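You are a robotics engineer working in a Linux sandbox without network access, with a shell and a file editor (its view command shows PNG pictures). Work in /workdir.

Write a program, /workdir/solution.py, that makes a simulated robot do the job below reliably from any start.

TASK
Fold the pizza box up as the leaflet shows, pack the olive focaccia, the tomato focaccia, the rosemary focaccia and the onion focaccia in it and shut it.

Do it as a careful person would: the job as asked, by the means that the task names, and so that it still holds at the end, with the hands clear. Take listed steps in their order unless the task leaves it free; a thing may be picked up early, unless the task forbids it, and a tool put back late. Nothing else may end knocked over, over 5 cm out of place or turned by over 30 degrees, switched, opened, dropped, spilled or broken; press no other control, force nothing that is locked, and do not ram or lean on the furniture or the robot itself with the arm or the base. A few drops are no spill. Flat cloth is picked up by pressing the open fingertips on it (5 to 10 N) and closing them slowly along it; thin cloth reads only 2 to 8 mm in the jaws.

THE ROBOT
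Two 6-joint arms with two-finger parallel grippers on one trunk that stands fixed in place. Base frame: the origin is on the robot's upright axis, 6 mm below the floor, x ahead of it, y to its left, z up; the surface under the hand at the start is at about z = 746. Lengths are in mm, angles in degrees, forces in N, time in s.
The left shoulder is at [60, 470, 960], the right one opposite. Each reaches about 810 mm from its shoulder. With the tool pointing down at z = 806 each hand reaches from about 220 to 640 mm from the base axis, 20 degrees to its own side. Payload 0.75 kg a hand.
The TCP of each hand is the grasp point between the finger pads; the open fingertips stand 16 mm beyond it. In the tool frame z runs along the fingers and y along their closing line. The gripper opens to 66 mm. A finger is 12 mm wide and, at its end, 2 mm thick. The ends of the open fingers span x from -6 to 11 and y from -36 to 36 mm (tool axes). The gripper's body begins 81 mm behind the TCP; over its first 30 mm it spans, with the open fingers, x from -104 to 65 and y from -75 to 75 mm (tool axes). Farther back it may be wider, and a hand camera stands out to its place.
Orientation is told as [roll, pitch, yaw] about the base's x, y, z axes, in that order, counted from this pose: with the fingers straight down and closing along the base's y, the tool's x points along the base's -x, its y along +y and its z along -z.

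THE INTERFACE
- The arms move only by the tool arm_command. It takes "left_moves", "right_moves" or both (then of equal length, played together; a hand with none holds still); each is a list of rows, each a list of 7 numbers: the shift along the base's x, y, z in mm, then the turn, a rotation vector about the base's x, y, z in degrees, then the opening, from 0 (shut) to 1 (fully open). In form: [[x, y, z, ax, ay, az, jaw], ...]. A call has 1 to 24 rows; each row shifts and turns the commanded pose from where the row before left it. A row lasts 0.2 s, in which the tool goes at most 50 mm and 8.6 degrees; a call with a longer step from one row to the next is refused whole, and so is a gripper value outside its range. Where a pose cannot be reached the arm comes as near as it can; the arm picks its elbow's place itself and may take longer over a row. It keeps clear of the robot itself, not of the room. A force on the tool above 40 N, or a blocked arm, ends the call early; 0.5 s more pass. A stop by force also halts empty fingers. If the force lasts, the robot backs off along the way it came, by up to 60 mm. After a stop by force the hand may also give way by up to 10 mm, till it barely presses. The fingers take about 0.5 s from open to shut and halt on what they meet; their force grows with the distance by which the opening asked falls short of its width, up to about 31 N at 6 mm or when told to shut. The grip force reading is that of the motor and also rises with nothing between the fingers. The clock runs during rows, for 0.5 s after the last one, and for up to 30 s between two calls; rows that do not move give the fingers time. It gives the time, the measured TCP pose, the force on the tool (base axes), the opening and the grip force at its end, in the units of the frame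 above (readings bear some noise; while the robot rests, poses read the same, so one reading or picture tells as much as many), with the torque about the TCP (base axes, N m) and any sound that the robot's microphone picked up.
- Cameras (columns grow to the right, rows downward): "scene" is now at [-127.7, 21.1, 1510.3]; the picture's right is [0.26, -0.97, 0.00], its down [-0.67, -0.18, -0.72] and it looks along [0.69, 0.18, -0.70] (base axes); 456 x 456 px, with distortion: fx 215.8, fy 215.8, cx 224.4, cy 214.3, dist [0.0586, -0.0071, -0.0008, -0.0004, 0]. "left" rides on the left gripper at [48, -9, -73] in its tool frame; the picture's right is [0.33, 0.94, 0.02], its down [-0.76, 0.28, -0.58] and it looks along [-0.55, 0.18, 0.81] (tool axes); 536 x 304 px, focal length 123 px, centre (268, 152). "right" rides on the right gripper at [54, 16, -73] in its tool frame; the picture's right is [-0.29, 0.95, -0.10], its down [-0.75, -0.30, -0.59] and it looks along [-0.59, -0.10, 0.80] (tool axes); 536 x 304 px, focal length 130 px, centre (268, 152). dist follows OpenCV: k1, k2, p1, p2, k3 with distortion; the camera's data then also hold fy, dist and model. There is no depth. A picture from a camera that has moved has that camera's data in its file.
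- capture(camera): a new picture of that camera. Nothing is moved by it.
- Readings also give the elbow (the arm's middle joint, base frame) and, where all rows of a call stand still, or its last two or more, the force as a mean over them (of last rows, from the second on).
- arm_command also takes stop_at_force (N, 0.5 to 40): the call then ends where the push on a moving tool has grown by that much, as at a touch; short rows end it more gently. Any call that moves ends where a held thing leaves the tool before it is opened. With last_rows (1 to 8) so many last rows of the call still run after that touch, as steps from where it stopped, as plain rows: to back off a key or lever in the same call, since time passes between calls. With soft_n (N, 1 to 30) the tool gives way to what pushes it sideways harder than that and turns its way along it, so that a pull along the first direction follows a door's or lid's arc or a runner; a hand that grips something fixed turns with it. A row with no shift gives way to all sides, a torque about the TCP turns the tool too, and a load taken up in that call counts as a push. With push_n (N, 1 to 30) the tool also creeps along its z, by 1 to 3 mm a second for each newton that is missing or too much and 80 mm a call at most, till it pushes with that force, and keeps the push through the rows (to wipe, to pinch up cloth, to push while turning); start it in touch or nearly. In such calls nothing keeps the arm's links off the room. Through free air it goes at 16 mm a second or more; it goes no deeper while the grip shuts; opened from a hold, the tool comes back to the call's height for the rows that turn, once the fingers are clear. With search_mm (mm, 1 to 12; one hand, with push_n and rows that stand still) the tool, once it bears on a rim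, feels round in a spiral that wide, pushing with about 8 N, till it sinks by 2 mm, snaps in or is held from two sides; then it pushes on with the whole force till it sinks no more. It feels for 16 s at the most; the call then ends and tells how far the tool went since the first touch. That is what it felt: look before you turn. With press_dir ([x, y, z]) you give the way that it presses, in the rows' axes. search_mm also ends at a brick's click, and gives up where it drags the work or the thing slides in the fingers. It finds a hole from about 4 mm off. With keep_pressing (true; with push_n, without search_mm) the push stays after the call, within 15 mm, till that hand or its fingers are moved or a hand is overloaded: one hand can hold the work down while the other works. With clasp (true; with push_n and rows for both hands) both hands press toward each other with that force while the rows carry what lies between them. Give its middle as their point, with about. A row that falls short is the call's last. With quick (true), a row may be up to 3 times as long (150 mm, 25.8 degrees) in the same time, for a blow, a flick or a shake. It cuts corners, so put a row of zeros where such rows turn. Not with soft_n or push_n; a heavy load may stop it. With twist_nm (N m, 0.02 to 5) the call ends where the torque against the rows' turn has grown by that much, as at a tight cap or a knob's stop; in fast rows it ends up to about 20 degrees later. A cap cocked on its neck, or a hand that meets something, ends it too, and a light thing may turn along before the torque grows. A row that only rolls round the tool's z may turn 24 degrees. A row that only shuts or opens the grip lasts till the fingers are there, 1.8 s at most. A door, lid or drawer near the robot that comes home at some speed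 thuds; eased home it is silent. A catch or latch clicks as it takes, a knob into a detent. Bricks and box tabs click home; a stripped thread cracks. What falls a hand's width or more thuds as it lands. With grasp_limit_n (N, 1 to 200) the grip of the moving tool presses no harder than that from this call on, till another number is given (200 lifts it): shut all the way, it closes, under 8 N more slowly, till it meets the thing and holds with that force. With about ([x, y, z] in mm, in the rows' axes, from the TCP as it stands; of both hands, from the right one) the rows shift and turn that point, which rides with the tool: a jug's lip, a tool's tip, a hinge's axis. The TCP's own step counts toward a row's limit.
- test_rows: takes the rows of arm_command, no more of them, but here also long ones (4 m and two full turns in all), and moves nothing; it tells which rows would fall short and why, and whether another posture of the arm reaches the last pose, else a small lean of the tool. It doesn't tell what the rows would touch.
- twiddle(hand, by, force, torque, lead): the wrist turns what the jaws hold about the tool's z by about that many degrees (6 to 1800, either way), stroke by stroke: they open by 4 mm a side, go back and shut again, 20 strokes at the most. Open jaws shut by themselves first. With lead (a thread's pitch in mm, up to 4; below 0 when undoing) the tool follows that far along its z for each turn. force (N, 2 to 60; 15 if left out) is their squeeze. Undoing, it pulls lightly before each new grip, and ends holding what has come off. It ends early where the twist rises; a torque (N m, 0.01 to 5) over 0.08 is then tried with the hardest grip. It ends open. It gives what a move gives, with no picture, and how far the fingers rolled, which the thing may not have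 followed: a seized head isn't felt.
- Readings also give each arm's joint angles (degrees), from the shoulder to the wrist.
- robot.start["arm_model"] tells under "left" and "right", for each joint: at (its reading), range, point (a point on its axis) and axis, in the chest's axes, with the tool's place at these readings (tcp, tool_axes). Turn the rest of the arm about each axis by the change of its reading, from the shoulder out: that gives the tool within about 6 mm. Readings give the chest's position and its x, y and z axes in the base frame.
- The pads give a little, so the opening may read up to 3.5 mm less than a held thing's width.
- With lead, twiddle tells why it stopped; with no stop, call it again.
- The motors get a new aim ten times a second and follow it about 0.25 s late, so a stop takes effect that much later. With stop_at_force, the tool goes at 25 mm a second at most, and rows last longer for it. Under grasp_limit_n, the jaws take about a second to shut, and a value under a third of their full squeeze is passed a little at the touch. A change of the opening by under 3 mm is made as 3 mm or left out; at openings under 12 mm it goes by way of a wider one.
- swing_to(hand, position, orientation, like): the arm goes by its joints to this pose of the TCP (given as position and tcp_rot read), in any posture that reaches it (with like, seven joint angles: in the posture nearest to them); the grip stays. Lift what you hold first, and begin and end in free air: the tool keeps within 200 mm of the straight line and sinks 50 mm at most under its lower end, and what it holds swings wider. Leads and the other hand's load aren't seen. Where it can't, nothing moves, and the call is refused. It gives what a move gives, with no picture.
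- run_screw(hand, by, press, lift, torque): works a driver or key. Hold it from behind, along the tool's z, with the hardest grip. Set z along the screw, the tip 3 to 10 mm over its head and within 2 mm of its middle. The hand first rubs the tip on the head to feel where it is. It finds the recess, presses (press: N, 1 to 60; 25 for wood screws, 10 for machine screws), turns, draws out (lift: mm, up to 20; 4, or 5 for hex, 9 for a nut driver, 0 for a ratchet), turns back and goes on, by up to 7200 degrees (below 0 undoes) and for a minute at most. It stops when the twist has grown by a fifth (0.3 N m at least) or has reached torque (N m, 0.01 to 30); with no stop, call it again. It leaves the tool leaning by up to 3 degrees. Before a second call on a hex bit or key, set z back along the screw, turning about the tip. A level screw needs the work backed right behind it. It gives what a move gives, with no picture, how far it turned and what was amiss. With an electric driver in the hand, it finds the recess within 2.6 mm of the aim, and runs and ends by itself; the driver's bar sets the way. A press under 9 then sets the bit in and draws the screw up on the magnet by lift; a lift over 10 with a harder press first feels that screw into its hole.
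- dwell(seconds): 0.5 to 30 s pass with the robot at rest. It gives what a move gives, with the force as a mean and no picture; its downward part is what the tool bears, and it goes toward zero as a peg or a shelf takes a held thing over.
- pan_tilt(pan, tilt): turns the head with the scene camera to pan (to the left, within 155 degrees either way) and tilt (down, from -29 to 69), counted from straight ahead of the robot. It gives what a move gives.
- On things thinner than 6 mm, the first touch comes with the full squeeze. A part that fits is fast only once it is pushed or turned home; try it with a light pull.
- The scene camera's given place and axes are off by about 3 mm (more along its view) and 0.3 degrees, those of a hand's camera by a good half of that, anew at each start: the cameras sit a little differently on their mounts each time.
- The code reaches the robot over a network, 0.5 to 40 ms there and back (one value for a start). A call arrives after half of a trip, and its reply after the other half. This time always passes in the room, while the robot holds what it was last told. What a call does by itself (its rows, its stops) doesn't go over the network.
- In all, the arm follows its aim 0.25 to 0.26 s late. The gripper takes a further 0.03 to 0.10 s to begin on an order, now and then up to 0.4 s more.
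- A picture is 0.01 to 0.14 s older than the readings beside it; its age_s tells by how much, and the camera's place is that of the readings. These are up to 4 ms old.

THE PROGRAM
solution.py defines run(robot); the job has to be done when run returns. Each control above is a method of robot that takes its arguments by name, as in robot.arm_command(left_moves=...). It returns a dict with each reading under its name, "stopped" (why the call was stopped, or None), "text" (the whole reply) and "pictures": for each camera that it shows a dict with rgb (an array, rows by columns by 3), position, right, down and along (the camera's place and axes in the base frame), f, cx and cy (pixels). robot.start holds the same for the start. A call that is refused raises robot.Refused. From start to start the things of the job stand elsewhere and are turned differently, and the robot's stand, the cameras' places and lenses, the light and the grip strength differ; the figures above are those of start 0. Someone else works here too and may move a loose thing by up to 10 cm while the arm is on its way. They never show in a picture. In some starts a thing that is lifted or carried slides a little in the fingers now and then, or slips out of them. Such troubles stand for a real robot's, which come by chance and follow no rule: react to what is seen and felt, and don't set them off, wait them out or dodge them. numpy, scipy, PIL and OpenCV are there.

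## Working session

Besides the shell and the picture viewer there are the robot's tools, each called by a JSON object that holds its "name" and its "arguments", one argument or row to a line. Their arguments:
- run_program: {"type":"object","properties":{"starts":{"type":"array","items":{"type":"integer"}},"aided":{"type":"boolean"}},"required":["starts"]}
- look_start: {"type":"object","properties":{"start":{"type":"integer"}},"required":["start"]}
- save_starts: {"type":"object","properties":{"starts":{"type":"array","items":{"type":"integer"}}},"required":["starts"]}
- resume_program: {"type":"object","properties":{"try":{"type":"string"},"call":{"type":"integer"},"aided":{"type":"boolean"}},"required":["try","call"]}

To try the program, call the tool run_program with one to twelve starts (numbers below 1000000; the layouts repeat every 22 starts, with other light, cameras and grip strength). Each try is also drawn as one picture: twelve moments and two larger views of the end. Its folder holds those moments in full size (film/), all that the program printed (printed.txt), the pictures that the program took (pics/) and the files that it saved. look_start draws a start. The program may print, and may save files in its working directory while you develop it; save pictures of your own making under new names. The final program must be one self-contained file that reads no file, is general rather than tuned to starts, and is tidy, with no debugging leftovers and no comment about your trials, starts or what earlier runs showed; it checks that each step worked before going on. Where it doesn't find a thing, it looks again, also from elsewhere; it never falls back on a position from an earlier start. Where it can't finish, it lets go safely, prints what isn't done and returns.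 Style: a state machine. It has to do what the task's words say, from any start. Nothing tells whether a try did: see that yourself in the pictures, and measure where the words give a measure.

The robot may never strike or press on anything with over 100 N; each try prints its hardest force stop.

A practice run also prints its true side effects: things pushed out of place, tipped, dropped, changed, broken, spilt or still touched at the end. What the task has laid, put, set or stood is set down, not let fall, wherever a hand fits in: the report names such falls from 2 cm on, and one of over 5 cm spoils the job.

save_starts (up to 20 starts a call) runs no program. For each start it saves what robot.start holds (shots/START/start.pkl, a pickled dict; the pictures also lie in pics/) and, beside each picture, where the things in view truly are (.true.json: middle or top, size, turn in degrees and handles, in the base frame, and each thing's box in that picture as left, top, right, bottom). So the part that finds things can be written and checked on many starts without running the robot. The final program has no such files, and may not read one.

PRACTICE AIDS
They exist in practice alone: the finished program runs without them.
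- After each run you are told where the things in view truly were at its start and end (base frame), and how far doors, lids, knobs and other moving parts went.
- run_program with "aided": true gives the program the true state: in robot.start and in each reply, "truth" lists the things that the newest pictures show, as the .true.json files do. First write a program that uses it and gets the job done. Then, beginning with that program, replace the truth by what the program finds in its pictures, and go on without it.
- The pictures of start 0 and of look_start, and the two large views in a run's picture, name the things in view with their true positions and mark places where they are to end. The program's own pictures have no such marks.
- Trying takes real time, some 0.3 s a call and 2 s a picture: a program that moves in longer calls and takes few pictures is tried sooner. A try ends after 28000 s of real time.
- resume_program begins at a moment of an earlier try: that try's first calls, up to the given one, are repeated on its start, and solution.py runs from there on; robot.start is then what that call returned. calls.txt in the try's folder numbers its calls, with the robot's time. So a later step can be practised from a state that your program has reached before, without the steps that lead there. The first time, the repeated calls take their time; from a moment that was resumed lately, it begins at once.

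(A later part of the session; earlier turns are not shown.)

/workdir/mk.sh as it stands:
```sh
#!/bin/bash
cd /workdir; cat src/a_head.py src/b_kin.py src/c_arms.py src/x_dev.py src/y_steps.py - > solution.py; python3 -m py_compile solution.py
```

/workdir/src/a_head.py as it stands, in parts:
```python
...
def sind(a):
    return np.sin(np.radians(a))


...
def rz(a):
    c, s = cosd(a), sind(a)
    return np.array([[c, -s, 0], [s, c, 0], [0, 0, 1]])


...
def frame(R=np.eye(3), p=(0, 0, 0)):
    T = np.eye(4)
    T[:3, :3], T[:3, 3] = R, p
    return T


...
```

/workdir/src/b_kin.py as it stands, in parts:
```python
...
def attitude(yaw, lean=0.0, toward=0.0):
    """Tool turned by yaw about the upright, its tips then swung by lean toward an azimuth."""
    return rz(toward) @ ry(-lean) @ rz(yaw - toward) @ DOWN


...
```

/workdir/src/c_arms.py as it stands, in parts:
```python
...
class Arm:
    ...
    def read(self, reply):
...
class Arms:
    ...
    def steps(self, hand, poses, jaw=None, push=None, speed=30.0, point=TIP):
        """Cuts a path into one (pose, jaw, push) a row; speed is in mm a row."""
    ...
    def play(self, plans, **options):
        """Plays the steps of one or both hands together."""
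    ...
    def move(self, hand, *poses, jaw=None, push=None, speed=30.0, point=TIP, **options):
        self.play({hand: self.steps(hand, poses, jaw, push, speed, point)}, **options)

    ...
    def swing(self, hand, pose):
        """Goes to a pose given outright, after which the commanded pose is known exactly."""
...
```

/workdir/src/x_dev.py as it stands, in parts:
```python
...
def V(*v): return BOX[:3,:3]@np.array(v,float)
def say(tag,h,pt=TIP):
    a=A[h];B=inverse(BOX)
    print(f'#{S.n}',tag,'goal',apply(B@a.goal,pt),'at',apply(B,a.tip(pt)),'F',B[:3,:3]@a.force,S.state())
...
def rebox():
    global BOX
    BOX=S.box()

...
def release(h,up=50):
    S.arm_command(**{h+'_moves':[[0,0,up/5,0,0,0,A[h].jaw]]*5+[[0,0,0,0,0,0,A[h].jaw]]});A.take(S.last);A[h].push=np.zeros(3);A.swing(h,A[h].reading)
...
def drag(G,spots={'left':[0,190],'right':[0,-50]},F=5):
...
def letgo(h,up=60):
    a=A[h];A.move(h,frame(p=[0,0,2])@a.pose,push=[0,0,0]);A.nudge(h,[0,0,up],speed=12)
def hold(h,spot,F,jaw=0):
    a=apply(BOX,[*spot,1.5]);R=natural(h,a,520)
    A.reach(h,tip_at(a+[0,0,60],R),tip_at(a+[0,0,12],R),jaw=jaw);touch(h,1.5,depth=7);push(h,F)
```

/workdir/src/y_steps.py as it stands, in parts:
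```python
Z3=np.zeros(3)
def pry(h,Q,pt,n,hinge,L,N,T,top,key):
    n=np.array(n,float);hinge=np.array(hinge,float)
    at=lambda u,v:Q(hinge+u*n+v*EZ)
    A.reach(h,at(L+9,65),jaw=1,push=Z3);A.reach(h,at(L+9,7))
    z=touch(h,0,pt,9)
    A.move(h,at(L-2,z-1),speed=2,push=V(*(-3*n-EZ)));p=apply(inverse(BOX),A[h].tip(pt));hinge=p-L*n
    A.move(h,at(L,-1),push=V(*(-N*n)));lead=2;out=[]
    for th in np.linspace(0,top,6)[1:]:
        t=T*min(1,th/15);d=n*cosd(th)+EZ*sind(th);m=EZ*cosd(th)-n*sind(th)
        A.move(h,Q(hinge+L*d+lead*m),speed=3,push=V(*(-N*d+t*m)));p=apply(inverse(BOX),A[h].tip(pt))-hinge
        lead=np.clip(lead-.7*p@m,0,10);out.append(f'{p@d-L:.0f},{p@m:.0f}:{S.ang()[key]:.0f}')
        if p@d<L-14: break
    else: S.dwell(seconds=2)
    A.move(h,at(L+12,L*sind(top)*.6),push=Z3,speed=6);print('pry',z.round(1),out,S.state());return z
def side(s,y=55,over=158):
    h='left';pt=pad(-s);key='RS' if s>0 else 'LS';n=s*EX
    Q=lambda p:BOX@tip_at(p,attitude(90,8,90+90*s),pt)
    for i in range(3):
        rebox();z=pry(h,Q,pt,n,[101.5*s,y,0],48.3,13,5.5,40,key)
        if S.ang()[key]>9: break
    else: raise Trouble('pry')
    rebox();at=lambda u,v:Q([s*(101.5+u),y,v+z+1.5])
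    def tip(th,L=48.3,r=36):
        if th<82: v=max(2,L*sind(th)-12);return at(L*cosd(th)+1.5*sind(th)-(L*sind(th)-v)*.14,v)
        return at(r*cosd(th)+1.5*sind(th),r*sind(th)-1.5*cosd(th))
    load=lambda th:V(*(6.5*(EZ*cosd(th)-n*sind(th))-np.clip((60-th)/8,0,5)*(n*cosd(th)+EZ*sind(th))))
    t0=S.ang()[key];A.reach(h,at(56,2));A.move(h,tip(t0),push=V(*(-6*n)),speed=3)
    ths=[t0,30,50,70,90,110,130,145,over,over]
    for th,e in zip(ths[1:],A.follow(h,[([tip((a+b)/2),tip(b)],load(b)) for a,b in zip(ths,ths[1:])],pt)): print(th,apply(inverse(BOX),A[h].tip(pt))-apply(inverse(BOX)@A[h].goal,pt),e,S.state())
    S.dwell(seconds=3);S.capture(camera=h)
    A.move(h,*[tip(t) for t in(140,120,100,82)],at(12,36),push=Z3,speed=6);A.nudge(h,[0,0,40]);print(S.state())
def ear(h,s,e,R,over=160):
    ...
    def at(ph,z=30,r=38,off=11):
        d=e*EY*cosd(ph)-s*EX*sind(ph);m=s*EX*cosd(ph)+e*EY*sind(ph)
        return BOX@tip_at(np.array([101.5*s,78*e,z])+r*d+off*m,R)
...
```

{"name": "run_program", "arguments": {
  "starts": [20],
  "aided": true
}}

```text
start 20: the program crashed; ended at 127 s after 90 calls; force stops 0; side effects: focaccia box is still touched; picture: runs/027_start20/film.png
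truly, at the start (base frame, mm): pizza box middle [388.0, 48.0, 737.0], turned -1.0 degrees; olive focaccia middle [294.0, -323.0, 758.0], turned -96.0 degrees; pizza box inside top [388.0, 49.0, 738.0], turned -1.0 degrees; tomato focaccia middle [346.0, -236.0, 758.0], turned -102.0 degrees; rosemary focaccia middle [368.0, -342.0, 758.0], turned 90.0 degrees; onion focaccia middle [452.0, -270.0, 758.0], turned -172.0 degrees; pizza box front wall middle [386.0, -58.0, 737.0], turned to -0.0 degrees (shut 90.0, open 0.0); pizza box wall top middle [385.0, -86.0, 737.0], turned to -0.0 degrees (shut 90.0, open 0.0); pizza box left side middle [262.0, 50.0, 737.0], turned to 0.0 degrees (shut 90.0, open 0.0); pizza box left front ear middle [260.0, -57.0, 737.0], turned to -0.0 degrees (shut 90.0, open 0.0); pizza box inner wall middle [385.0, -112.0, 737.0], turned to -0.0 degrees (shut 90.0, open 0.0); pizza box back wall middle [390.0, 153.0, 737.0], turned to -0.0 degrees (shut 90.0, open 0.0); pizza box right side middle [513.0, 45.0, 737.0], turned to 0.0 degrees (shut 90.0, open 0.0); pizza box right front ear middle [511.0, -62.0, 737.0], turned to -0.0 degrees (shut 90.0, open 0.0); serving board middle [365.0, -292.0, 742.0], turned -119.0 degrees; pizza box left back ear middle [264.0, 155.0, 737.0], turned to 0.0 degrees (shut 90.0, open 0.0)
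truly, at the end (base frame, mm): pizza box middle [420.0, 113.0, 737.0], turned -9.0 degrees; olive focaccia middle [294.0, -323.0, 758.0], turned -96.0 degrees; pizza box inside top [421.0, 114.0, 738.0], turned -9.0 degrees; tomato focaccia middle [346.0, -236.0, 758.0], turned -102.0 degrees; rosemary focaccia middle [368.0, -342.0, 758.0], turned 90.0 degrees; onion focaccia middle [452.0, -270.0, 758.0], turned -172.0 degrees; pizza box front wall middle [405.0, 8.0, 737.0], turned to 0.1 degrees (shut 90.0, open 0.0); pizza box left side middle [296.0, 131.0, 737.0], turned to 0.0 degrees (shut 90.0, open 0.0); pizza box left back ear middle [312.0, 235.0, 737.0], turned to 0.0 degrees (shut 90.0, open 0.0); pizza box wall top middle [401.0, -19.0, 737.0], turned to -0.0 degrees (shut 90.0, open 0.0); pizza box inner wall middle [397.0, -46.0, 737.0], turned to -0.0 degrees (shut 90.0, open 0.0); pizza box right front ear middle [512.0, -9.0, 760.0], turned to -7.1 degrees (shut 90.0, open 0.0); pizza box right side middle [524.0, 97.0, 761.0], turned to 82.3 degrees (shut 90.0, open 0.0); pizza box left front ear middle [280.0, 25.0, 737.0], turned to 0.1 degrees (shut 90.0, open 0.0); pizza box back wall middle [436.0, 217.0, 737.0], turned to 0.0 degrees (shut 90.0, open 0.0); pizza box left lid wing middle [337.0, 337.0, 737.0], turned to 0.0 degrees (shut 90.0, open 0.0)
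truly, parts that move: pizza box front wall turns from 90 (shut) to 0 (open) degrees: -0 at the start, -0 to 0.1 on the way, 0.1 at the end; pizza box wall top turns from 90 (shut) to 0 (open) degrees: -0 at the start, -0 to -0 on the way, -0 at the end; pizza box left side turns from 90 (shut) to 0 (open) degrees: 0 at the start, 0 to 10.3 on the way, 0 at the end; pizza box left front ear turns from 90 (shut) to 0 (open) degrees: -0 at the start, -0 to 0.1 on the way, 0.1 at the end; pizza box inner wall turns from 90 (shut) to 0 (open) degrees: -0 at the start, -0 to -0 on the way, -0 at the end; pizza box back wall turns from 90 (shut) to 0 (open) degrees: -0 at the start, -0 to -0 on the way, 0 at the end; pizza box right side turns from 90 (shut) to 0 (open) degrees: 0 at the start, 0 to 143.8 on the way, 82.3 at the end; pizza box right front ear turns from 90 (shut) to 0 (open) degrees: -0 at the start, -21 to -0 on the way, -7.1 at the end
drag [400.0, 97.0, 737.0] y1 t0 
drag [399.0, 109.0, 737.0] y1 t0 
#24 hold goal [ 10.  -45.    8.9] at [ 12.5 -40.    9.8] F [ 2.5 10.6 22.4] [401.0, 113.0, 737.0] y1 t0 
pry -5.4 ['-5,-2:4', '-5,-0:14', '-5,2:23', '-4,2:30', '-3,2:38'] [397.0, 111.0, 737.0] y3 t0 RS=16.2
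30 [ -5.5 -10.1   2. ] [-0.   1.4 -0.4] [397.0, 111.0, 737.0] y3 t0 RS=35.6
50 [-7.1 -9.9  1.6] [ 0.7  2.3 -1. ] [397.0, 111.0, 737.0] y3 t0 RS=56.8
70 [-4.3 -5.8 -1.3] [0.4 3.5 0.1] [397.0, 111.0, 737.0] y3 t0 RS=72.4
90 [-2.5 -1.4 -1.3] [0.8 3.6 0.6] [397.0, 111.0, 737.0] y3 t0 RS=91.7
110 [-0.  -0.1 -0.8] [0.5 3.9 1.2] [397.0, 111.0, 737.0] y3 t0 RS=108.2
130 [ 0.3  2.  -0.1] [0.9 3.2 0.8] [397.0, 111.0, 737.0] y3 t0 RS=127.8
145 [3.8 1.9 3.8] [ 1.1  2.4 -1.5] [397.0, 111.0, 737.0] y3 t0 RS=134.7 rbe=-0.7 rfe=-0.7
158 [9.1 1.9 6.6] [-0.1  2.3 -4.2] [397.0, 111.0, 737.0] y3 t0 RS=138.5 rbe=-6.4 rfe=-6.4
158 [7.8 1.9 4.6] [-1.5  2.4 -5.8] [397.0, 111.0, 737.0] y3 t0 RS=142.3 rbe=-15.2 rfe=-15.2
[397.0, 111.0, 737.0] y3 t0 RS=82.5 rbe=-7.1 rfe=-7.1
CALL 54
#60 hold goal [ 20.  -45.    9.6] at [ 23.5 -42.5  10.4] F [10.2  7.  24.2] [400.0, 115.0, 737.0] y3 t0 RS=82.5 rbe=-7.1 rfe=-7.1
pry -3.4 ['-10,3:10', '-34,18:0'] [408.0, 114.0, 737.0] y-1 t0 RS=82.4 rfe=-7.1
pry -3.5 ['-8,1:8', '-29,18:0'] [413.0, 113.0, 737.0] y-4 t0 RS=82.3 rfe=-7.1
pry -3.4 ['-9,1:8', '-30,19:0'] [420.0, 113.0, 737.0] y-9 t0 RS=82.3 rfe=-7.1
Traceback (most recent call last):
  File "solution.py", line 364, in run
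    try: trial()
         ~~~~~^^
  File "solution.py", line 462, in trial
    side(-1);print('CALL',S.n)
    ~~~~^^^^
  File "solution.py", line 436, in side
    else: raise Trouble('pry')
          ^^^^^^^^^^^^^^^^^^^^
<run_path>.Trouble: pry
```

```bash
cd /workdir && python3 - <<'E'
s=open('src/y_steps.py').read()
s=s.replace("    A.move(h,at(L,-1),push=V(*(-N*n)));lead=2;out=[]","    g='left' if h=='right' else 'right';H=A[g].push;L0=L\n    A.play({h:A.steps(h,[at(L,-1)],push=V(*(-N*n))),g:A.steps(g,[],push=H+V(*(.55*N*n)))});lead=2;out=[]")
s=s.replace("        if p@d<L-14: break\n","        if p@d<L-12: break\n        L=max(L0-15,min(L,p@d+4))\n")
s=s.replace("    A.move(h,at(L+12,L*sind(top)*.6),push=Z3,speed=6);","    A.play({h:A.steps(h,[at(L0+12,L*sind(top)*.6)],push=Z3,speed=6),g:A.steps(g,[],push=H)});")
s=s.replace("[101.5*s,y,0],48.3","[101.5*s,15,0],48.3").replace("over=158","over=142").replace("130,145,over,over]","130,over,over]")
open('src/y_steps.py','w').write(s)
E
./mk.sh <<'E'
def trial():
    global BOX
    release('right',60);A.swing('left',A['left'].reading);S.capture(camera='scene');rebox()
    drag(frame(rz(0),[400,110,BOX[2,3]]))
    hold('right',[45,-30],[0,0,-30]);say('hold','right')
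    side(-1,62);print('CALL',S.n)
    letgo('right',60);rebox();hold('right',[0,-165],[0,0,-20],1)
    ear('left',-1,-1,attitude(30,10,-60));letgo('right',30);rebox();hold('right',[-50,-165],[0,0,-20],1)
    ear('left',1,-1,attitude(30,20,-50));letgo('right',80);S.capture(camera='scene');S.dwell(seconds=.5);print('CALL',S.n)
E
```

```text
(no output)
```

{"name": "resume_program", "arguments": {
  "try": "027_start20",
  "call": 56,
  "aided": true
}}

```text
start 20: the program crashed; ended at 152 s after 50 calls; force stops 0; side effects: focaccia box is still touched; picture: runs/028_start20/film.png
truly, at the start (base frame, mm): pizza box middle [388.0, 48.0, 737.0], turned -1.0 degrees; olive focaccia middle [294.0, -323.0, 758.0], turned -96.0 degrees; pizza box inside top [388.0, 49.0, 738.0], turned -1.0 degrees; tomato focaccia middle [346.0, -236.0, 758.0], turned -102.0 degrees; rosemary focaccia middle [368.0, -342.0, 758.0], turned 90.0 degrees; onion focaccia middle [452.0, -270.0, 758.0], turned -172.0 degrees; pizza box front wall middle [386.0, -58.0, 737.0], turned to -0.0 degrees (shut 90.0, open 0.0); pizza box wall top middle [385.0, -86.0, 737.0], turned to -0.0 degrees (shut 90.0, open 0.0); pizza box left side middle [262.0, 50.0, 737.0], turned to 0.0 degrees (shut 90.0, open 0.0); pizza box left front ear middle [260.0, -57.0, 737.0], turned to -0.0 degrees (shut 90.0, open 0.0); pizza box inner wall middle [385.0, -112.0, 737.0], turned to -0.0 degrees (shut 90.0, open 0.0); pizza box back wall middle [390.0, 153.0, 737.0], turned to -0.0 degrees (shut 90.0, open 0.0); pizza box right side middle [513.0, 45.0, 737.0], turned to 0.0 degrees (shut 90.0, open 0.0); pizza box right front ear middle [511.0, -62.0, 737.0], turned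 to -0.0 degrees (shut 90.0, open 0.0); serving board middle [365.0, -292.0, 742.0], turned -119.0 degrees; pizza box left back ear middle [264.0, 155.0, 737.0], turned to 0.0 degrees (shut 90.0, open 0.0)
truly, at the end (base frame, mm): pizza box middle [422.0, 109.0, 737.0], turned 0.0 degrees; olive focaccia middle [294.0, -323.0, 758.0], turned -96.0 degrees; pizza box inside top [422.0, 110.0, 738.0], turned 0.0 degrees; tomato focaccia middle [346.0, -236.0, 758.0], turned -102.0 degrees; rosemary focaccia middle [368.0, -342.0, 758.0], turned 90.0 degrees; onion focaccia middle [452.0, -270.0, 758.0], turned -172.0 degrees; pizza box left side middle [297.0, 109.0, 737.0], turned to 0.4 degrees (shut 90.0, open 0.0); pizza box front wall middle [422.0, 3.0, 737.0], turned to 0.1 degrees (shut 90.0, open 0.0); pizza box wall top middle [421.0, -25.0, 737.0], turned to 0.0 degrees (shut 90.0, open 0.0); pizza box right side middle [527.0, 108.0, 761.0], turned to 82.1 degrees (shut 90.0, open 0.0); pizza box left back ear middle [297.0, 214.0, 737.0], turned to 0.1 degrees (shut 90.0, open 0.0); pizza box right front ear middle [530.0, 1.0, 760.0], turned to -7.1 degrees (shut 90.0, open 0.0); pizza box inner wall middle [421.0, -52.0, 737.0], turned to -0.0 degrees (shut 90.0, open 0.0); pizza box left front ear middle [296.0, 2.0, 737.0], turned to 0.1 degrees (shut 90.0, open 0.0); pizza box back wall middle [423.0, 214.0, 737.0], turned to 0.0 degrees (shut 90.0, open 0.0); pizza box right back ear middle [531.0, 213.0, 760.0], turned to -7.1 degrees (shut 90.0, open 0.0)
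truly, parts that move: pizza box front wall turns from 90 (shut) to 0 (open) degrees: -0 at the start, -0 to 0.2 on the way, 0.1 at the end; pizza box wall top turns from 90 (shut) to 0 (open) degrees: -0 at the start, -0 to -0 on the way, 0 at the end; pizza box left side turns from 90 (shut) to 0 (open) degrees: 0 at the start, 0 to 9 on the way, 0.4 at the end; pizza box left front ear turns from 90 (shut) to 0 (open) degrees: -0 at the start, -0 to 0.1 on the way, 0.1 at the end; pizza box inner wall turns from 90 (shut) to 0 (open) degrees: -0 at the start, -0 to -0 on the way, -0 at the end; pizza box back wall turns from 90 (shut) to 0 (open) degrees: -0 at the start, -0 to -0 on the way, 0 at the end; pizza box right side turns from 90 (shut) to 0 (open) degrees: 0 at the start, 0 to 143.8 on the way, 82.1 at the end; pizza box right front ear turns from 90 (shut) to 0 (open) degrees: -0 at the start, -21 to -0 on the way, -7.1 at the end
drag [399.0, 110.0, 737.0] y2 t0 RS=82.5 rfe=-7.1
drag [402.0, 108.0, 737.0] y1 t0 RS=82.4 rfe=-7.1
#24 hold goal [ 45.  -30.   10.7] at [ 48.  -26.   11.3] F [ 1.8  3.9 29.1] [402.0, 108.0, 737.0] y1 t0 RS=82.4 rbe=-7.1 rfe=-7.1
pry -3.2 ['-7,2:9', '-39,19:-0'] [410.0, 108.0, 737.0] y0 t0 RS=82.3 rbe=-7.1 rfe=-7.1
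pry -3.3 ['-38,12:1'] [417.0, 108.0, 737.0] y0 t0 LS=0.6 RS=82.2 rbe=-7.1 rfe=-7.1
pry -3.4 ['-29,11:0'] [422.0, 109.0, 737.0] y0 t0 LS=0.4 RS=82.1 rbe=-7.1 rfe=-7.1
Traceback (most recent call last):
  File "solution.py", line 364, in run
    try: trial()
         ~~~~~^^
  File "solution.py", line 462, in trial
    side(-1,62);print('CALL',S.n)
    ~~~~^^^^^^^
  File "solution.py", line 438, in side
    else: raise Trouble('pry')
          ^^^^^^^^^^^^^^^^^^^^
<run_path>.Trouble: pry
```

```bash
cd /workdir; ls; cat src/a_head.py src/b_kin.py src/c_arms.py
```

```text
__pycache__
cal0.py
cam.py
fit0.py
geo_truth.py
handview.py
kin0.py
lib0.py
mk.sh
mont.py
pics
runs
shots
show.sh
solution.py
src
start0
stiff.py
summ.py
summ2.py
topview.py
trk.py
trk2.py
trk3.py
true_poses.pkl
"""Folds a pizza box from its flat blank, packs four focaccias in it and shuts it."""
import itertools

import cv2
import numpy as np
from scipy.ndimage import map_coordinates
from scipy.optimize import least_squares
from scipy.spatial.transform import Rotation


class Trouble(Exception):
    """A step could not be carried out."""


# ---------------------------------------------------------------- geometry

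EX, EY, EZ = np.eye(3)


def sind(a):
    return np.sin(np.radians(a))


def cosd(a):
    return np.cos(np.radians(a))


def atan2d(y, x):
    return np.degrees(np.arctan2(y, x))


def wrap(a, period=360.0):
    return (a + period / 2) % period - period / 2


def unit(v):
    v = np.asarray(v, float)
    return v / (np.linalg.norm(v, axis=-1, keepdims=True) + 1e-12)


def rx(a):
    c, s = cosd(a), sind(a)
    return np.array([[1, 0, 0], [0, c, -s], [0, s, c]])


def ry(a):
    c, s = cosd(a), sind(a)
    return np.array([[c, 0, s], [0, 1, 0], [-s, 0, c]])


def rz(a):
    c, s = cosd(a), sind(a)
    return np.array([[c, -s, 0], [s, c, 0], [0, 0, 1]])


def turn(vector):
    """Rotation matrix of a rotation vector in degrees."""
    return cv2.Rodrigues(np.radians(np.asarray(vector, float)))[0]


def turn_vector(R):
    return Rotation.from_matrix(R).as_rotvec(degrees=True)


def frame(R=np.eye(3), p=(0, 0, 0)):
    T = np.eye(4)
    T[:3, :3], T[:3, 3] = R, p
    return T


def inverse(T):
    return frame(T[:3, :3].T, -T[:3, :3].T @ T[:3, 3])


def apply(T, points):
    return np.asarray(points, float) @ T[:3, :3].T + T[:3, 3]


def about(R, point):
    """The rigid motion that turns by R about a point."""
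    return frame(R, np.asarray(point, float) - R @ point)


def blend(A, B, s, point=(0, 0, 0)):
    """The pose a share s of the way from A to B; the given tool point goes straight."""
    R = turn(s * turn_vector(B[:3, :3] @ A[:3, :3].T)) @ A[:3, :3]
    return frame(R, (1 - s) * apply(A, point) + s * apply(B, point) - R @ point)


# ---------------------------------------------------------------- arm kinematics

SIDE = {"left": 1, "right": -1}
DOWN = np.diag([-1.0, 1.0, -1.0])
FLANGE = np.array([[0, 0, 1.0], [0, 1, 0], [-1, 0, 0]])
UPPER_ARM, FOREARM, HAND = np.array([59.55, 0, 300.0]), 300.0, 199.8
JOINT_RANGE = np.array([[-175, 175], [-104, 70], [2, 178], [-175, 175], [0, 126], [-175, 175]])
OPENING = 66.0
TIP = np.array([0.5, 0, 17.0])


def shoulder(hand):
    return np.array([60.0, 470.0 * SIDE[hand], 959.9])


def forward(hand, q):
    """TCP pose at the six joint angles q."""
    s = -SIDE[hand]
    upper = rz(s * q[0]) @ ry(q[1])
    fore = upper @ ry(q[2] - 90)
    tool = fore @ rx(s * q[3]) @ ry(q[4]) @ rx(s * q[5])
    return frame(tool @ FLANGE, shoulder(hand) + upper @ UPPER_ARM + FOREARM * fore[:, 0] + HAND * tool[:, 0])


def joints_for(hand, T):
    """Elbow-up joint angles for a TCP pose, or None beyond the arm's length."""
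    s = -SIDE[hand]
    w = T[:3, 3] - HAND * T[:3, 2] - shoulder(hand)
    a, b, d = np.linalg.norm(UPPER_ARM), FOREARM, np.linalg.norm(w)
    if d >= a + b:
        return None
    crank, azimuth = atan2d(UPPER_ARM[0], UPPER_ARM[2]), atan2d(w[1], w[0])
    lift = 90 - crank - atan2d(w[2], np.hypot(w[0], w[1])) - np.degrees(np.arccos((a * a + d * d - b * b) / (2 * a * d)))
    bend = 180 + crank - np.degrees(np.arccos((a * a + b * b - d * d) / (2 * a * b)))
    M = (rz(azimuth) @ ry(lift + bend - 90)).T @ T[:3, :3] @ FLANGE.T
    return np.array([s * azimuth, lift, bend, s * atan2d(M[1, 0], -M[2, 0]),
                     np.degrees(np.arccos(np.clip(M[0, 0], -1, 1))), s * atan2d(M[0, 1], M[0, 2])])


def joint_margin(hand, T):
    """Degrees left to the nearest joint end; negative where the pose is out of reach."""
    q = joints_for(hand, T)
    return -90.0 if q is None else float(np.minimum(q - JOINT_RANGE[:, 0], JOINT_RANGE[:, 1] - q).min())


def attitude(yaw, lean=0.0, toward=0.0):
    """Tool turned by yaw about the upright, its tips then swung by lean toward an azimuth."""
    return rz(toward) @ ry(-lean) @ rz(yaw - toward) @ DOWN


def tip_at(place, R, point=TIP):
    """TCP pose that puts a tool point at a place."""
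    return frame(R, np.asarray(place, float) - R @ point)


# ---------------------------------------------------------------- moving the arms

JOINT_FRICTION = np.array([0.34, 0.72, 0.52, 0.15, 0.15, 0.3])
JOINT_STIFFNESS = np.array([0.9, 4.5, 3.6, 1.4, 1.8, 0.3])


class Arm:
    """What is known of one arm: readings, their errors and the pose last commanded."""

    def __init__(self, hand, reply):
        self.hand = hand
        self.zero = np.zeros(6)
        self.shift = np.zeros(3)
        self.jaw = 1.0
        self.push = np.zeros(3)
        self.read(reply)
        self.anchor()

    def read(self, reply):
        h = self.hand
        R = Rotation.from_euler("xyz", reply[h + "_tcp_rot"], degrees=True).as_matrix() @ DOWN
        self.reading = frame(R, reply[h + "_position"])
        self.q = np.delete(reply[h + "_joint angles"], 2)
        exact = joints_for(h, self.reading)
        if exact is not None and np.abs(exact - self.q).max() < 2:
            self.q = exact
        self.force = np.array(reply.get(h + "_mean force", reply[h + "_force"]), float)
        self.width = reply[h + "_grip_width"]

    def anchor(self):
        """Takes the present reading as the commanded pose."""
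        self.command = self.reading
        self.aim = self.ordered = self.q_before = self.q.copy()
        self.sense = np.zeros(6)
        self.bias = np.zeros(6)
        self.goal = self.pose

    @property
    def pose(self):
        """Best estimate of where the tool truly is."""
        return frame(p=self.shift) @ forward(self.hand, self.q + self.zero)

    def tip(self, point=TIP):
        return apply(self.pose, point)

    def levers(self, q):
        """How the fingertips move with each joint, in metres a radian."""
        here = apply(forward(self.hand, q), TIP)
        return np.array([apply(forward(self.hand, q + d), TIP) - here for d in 0.0573 * np.eye(6)])

    def strain(self, q):
        """How far each soft joint must be led to bear the arm and exert self.push."""
        level = sind(q[1] + q[2])
        sag = np.array([0, -0.9 * sind(q[1] + 11) - 0.6 * level, -0.55 * level, 0, 0, 0])
        return sag + (self.levers(q) @ self.push / JOINT_STIFFNESS if self.push.any() else 0.0)

    def stiffness(self):
        """Newtons at the fingertips for each millimetre that they are held off their command."""
        levers = self.levers(self.q)
        return np.linalg.inv(17.45 * levers.T @ (levers / JOINT_STIFFNESS[:, None]))

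    def row_to(self, goal, jaw, push):
        """The row that takes the tool to a true pose, leading each joint by its friction."""
        q = joints_for(self.hand, frame(p=-self.shift) @ goal)
        if q is None:
            raise Trouble(f"the {self.hand} hand cannot reach its goal")
        q, self.push = q - self.zero, push
        self.sense = np.clip(self.sense + (q - self.aim) / 0.12, -1, 1)
        self.ordered = q + self.bias + JOINT_FRICTION * self.sense + self.strain(q)
        command = forward(self.hand, self.ordered)
        shift = command[:3, 3] - self.command[:3, 3]
        spin = turn_vector(command[:3, :3] @ self.command[:3, :3].T)
        share = min(1.0, 49 / (np.linalg.norm(shift) + 1e-9), 8.5 / (np.linalg.norm(spin) + 1e-9))
        self.command = frame(turn(share * spin) @ self.command[:3, :3], self.command[:3, 3] + share * shift)
        self.aim, self.goal, self.jaw = q, goal, jaw
        return [float(v) for v in (*(share * shift), *(share * spin), np.clip(jaw, 0, 1))]

    def learn(self):
        """In free air, splits each joint's lag behind its command into friction and sag."""
        lag = self.ordered - self.q - self.strain(self.q)
        sliding = self.sense * (self.q - self.q_before) > 0.12
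        held = np.clip(self.bias, lag - JOINT_FRICTION, lag + JOINT_FRICTION)
        self.bias += 0.6 * (np.where(sliding, lag - JOINT_FRICTION * np.sign(self.sense), held) - self.bias)
        self.sense = np.clip((lag - self.bias) / JOINT_FRICTION, -1, 1)
        self.aim = self.q.copy()


class Arms:
    """Moves both arms along paths of true poses."""

    def __init__(self, robot):
        self.robot = robot
        self.arm = {h: Arm(h, robot.start) for h in SIDE}
        self.sounds = []

    def __getitem__(self, hand):
        return self.arm[hand]

    def take(self, reply):
        for arm in self.arm.values():
            arm.read(reply)
        self.sounds += [str(v) for k, v in reply.items() if "sound" in k or "heard" in k]
        return reply

    def steps(self, hand, poses, jaw=None, push=None, speed=30.0, point=TIP):
        """Cuts a path into one (pose, jaw, push) a row; speed is in mm a row."""
        arm = self.arm[hand]
        jaw = arm.jaw if jaw is None else jaw
        push = arm.push if push is None else np.asarray(push, float)
        last, path = arm.goal, []
        for pose in poses:
            far = np.linalg.norm(pose[:3, 3] - last[:3, 3]) / speed
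            spin = np.linalg.norm(turn_vector(pose[:3, :3] @ last[:3, :3].T)) / min(6.5, 1.5 + speed / 2)
            n = max(1, int(np.ceil(max(far, spin))))
            path += [blend(last, pose, k / n, point) for k in range(1, n + 1)]
            last = pose
        least = int(np.ceil(max(1, 3 * abs(jaw - arm.jaw), np.linalg.norm(push - arm.push) / 3)))
        path += [last] * (least - len(path))
        shares = np.arange(1, len(path) + 1) / len(path)
        return [(pose, arm.jaw + s * (jaw - arm.jaw), arm.push + s * (push - arm.push)) for pose, s in zip(path, shares)]

    def play(self, plans, **options):
        """Plays the steps of one or both hands together."""
        count = max(len(p) for p in plans.values())
        plans = {h: p + p[-1:] * (count - len(p)) for h, p in plans.items()}
        for h, plan in plans.items():
            self.arm[h].q_before = self.arm[h].q
            if min(joint_margin(h, step[0]) for step in plan) < -20:
                raise Trouble(f"a path of the {h} hand is out of reach")
        for i in range(0, count, 24):
            rows = {h + "_moves": [self.arm[h].row_to(*s) for s in p[i:i + 24]] for h, p in plans.items()}
            reply = self.take(self.robot.arm_command(**rows, **options))
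            short = [f"{k}: {v}" for k, v in reply.items() if "out of reach" in k]
            if short or reply["stopped"]:
                for h in plans:
                    self.arm[h].anchor()
                raise Trouble(reply["stopped"] or short[0])

    def move(self, hand, *poses, jaw=None, push=None, speed=30.0, point=TIP, **options):
        self.play({hand: self.steps(hand, poses, jaw, push, speed, point)}, **options)

    def follow(self, hand, legs, point=TIP, speed=5.0, most=10.0):
        """Follows legs of (poses, expected load), pushing harder where the tool falls behind."""
        arm, extra = self.arm[hand], np.zeros(3)
        for poses, load in legs:
            self.move(hand, *poses, push=load + extra, speed=speed, point=point)
            extra += 0.6 * arm.stiffness() @ (apply(arm.goal, point) - arm.tip(point))
            extra *= min(1.0, most / (np.linalg.norm(extra) + 1e-9))
            yield extra

    def settle(self, hand, within=1.5, tries=2):
        """In free air, corrects the command until the tool rests at its goal."""
        arm = self.arm[hand]
        for _ in range(tries):
            if np.linalg.norm(arm.tip() - apply(arm.goal, TIP)) < within:
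                break
            arm.learn()
            self.move(hand, arm.goal)

    def reach(self, hand, *poses, **how):
        """Moves through free air and settles at the last pose."""
        plan = self.steps(hand, poses, **how)
        before = plan[-2][0] if len(plan) > 1 else self.arm[hand].goal
        end, *rest = plan[-1]
        self.play({hand: plan[:-1] + [(blend(before, end, s), *rest) for s in (0.6, 0.88, 1.0)]})
        self.settle(hand)

    def swing(self, hand, pose):
        """Goes to a pose given outright, after which the commanded pose is known exactly."""
        angles = Rotation.from_matrix(pose[:3, :3] @ DOWN).as_euler("xyz", degrees=True)
        q = joints_for(hand, pose)
        self.take(self.robot.swing_to(hand=hand, position=pose[:3, 3].tolist(), orientation=angles.tolist(),
                                      like=np.insert(q, 2, 0).tolist()))
        arm = self.arm[hand]
        arm.anchor()
        arm.command, arm.ordered = pose, q

    def nudge(self, hand, offset, **how):
        self.move(hand, frame(p=offset) @ self.arm[hand].goal, **how)
```

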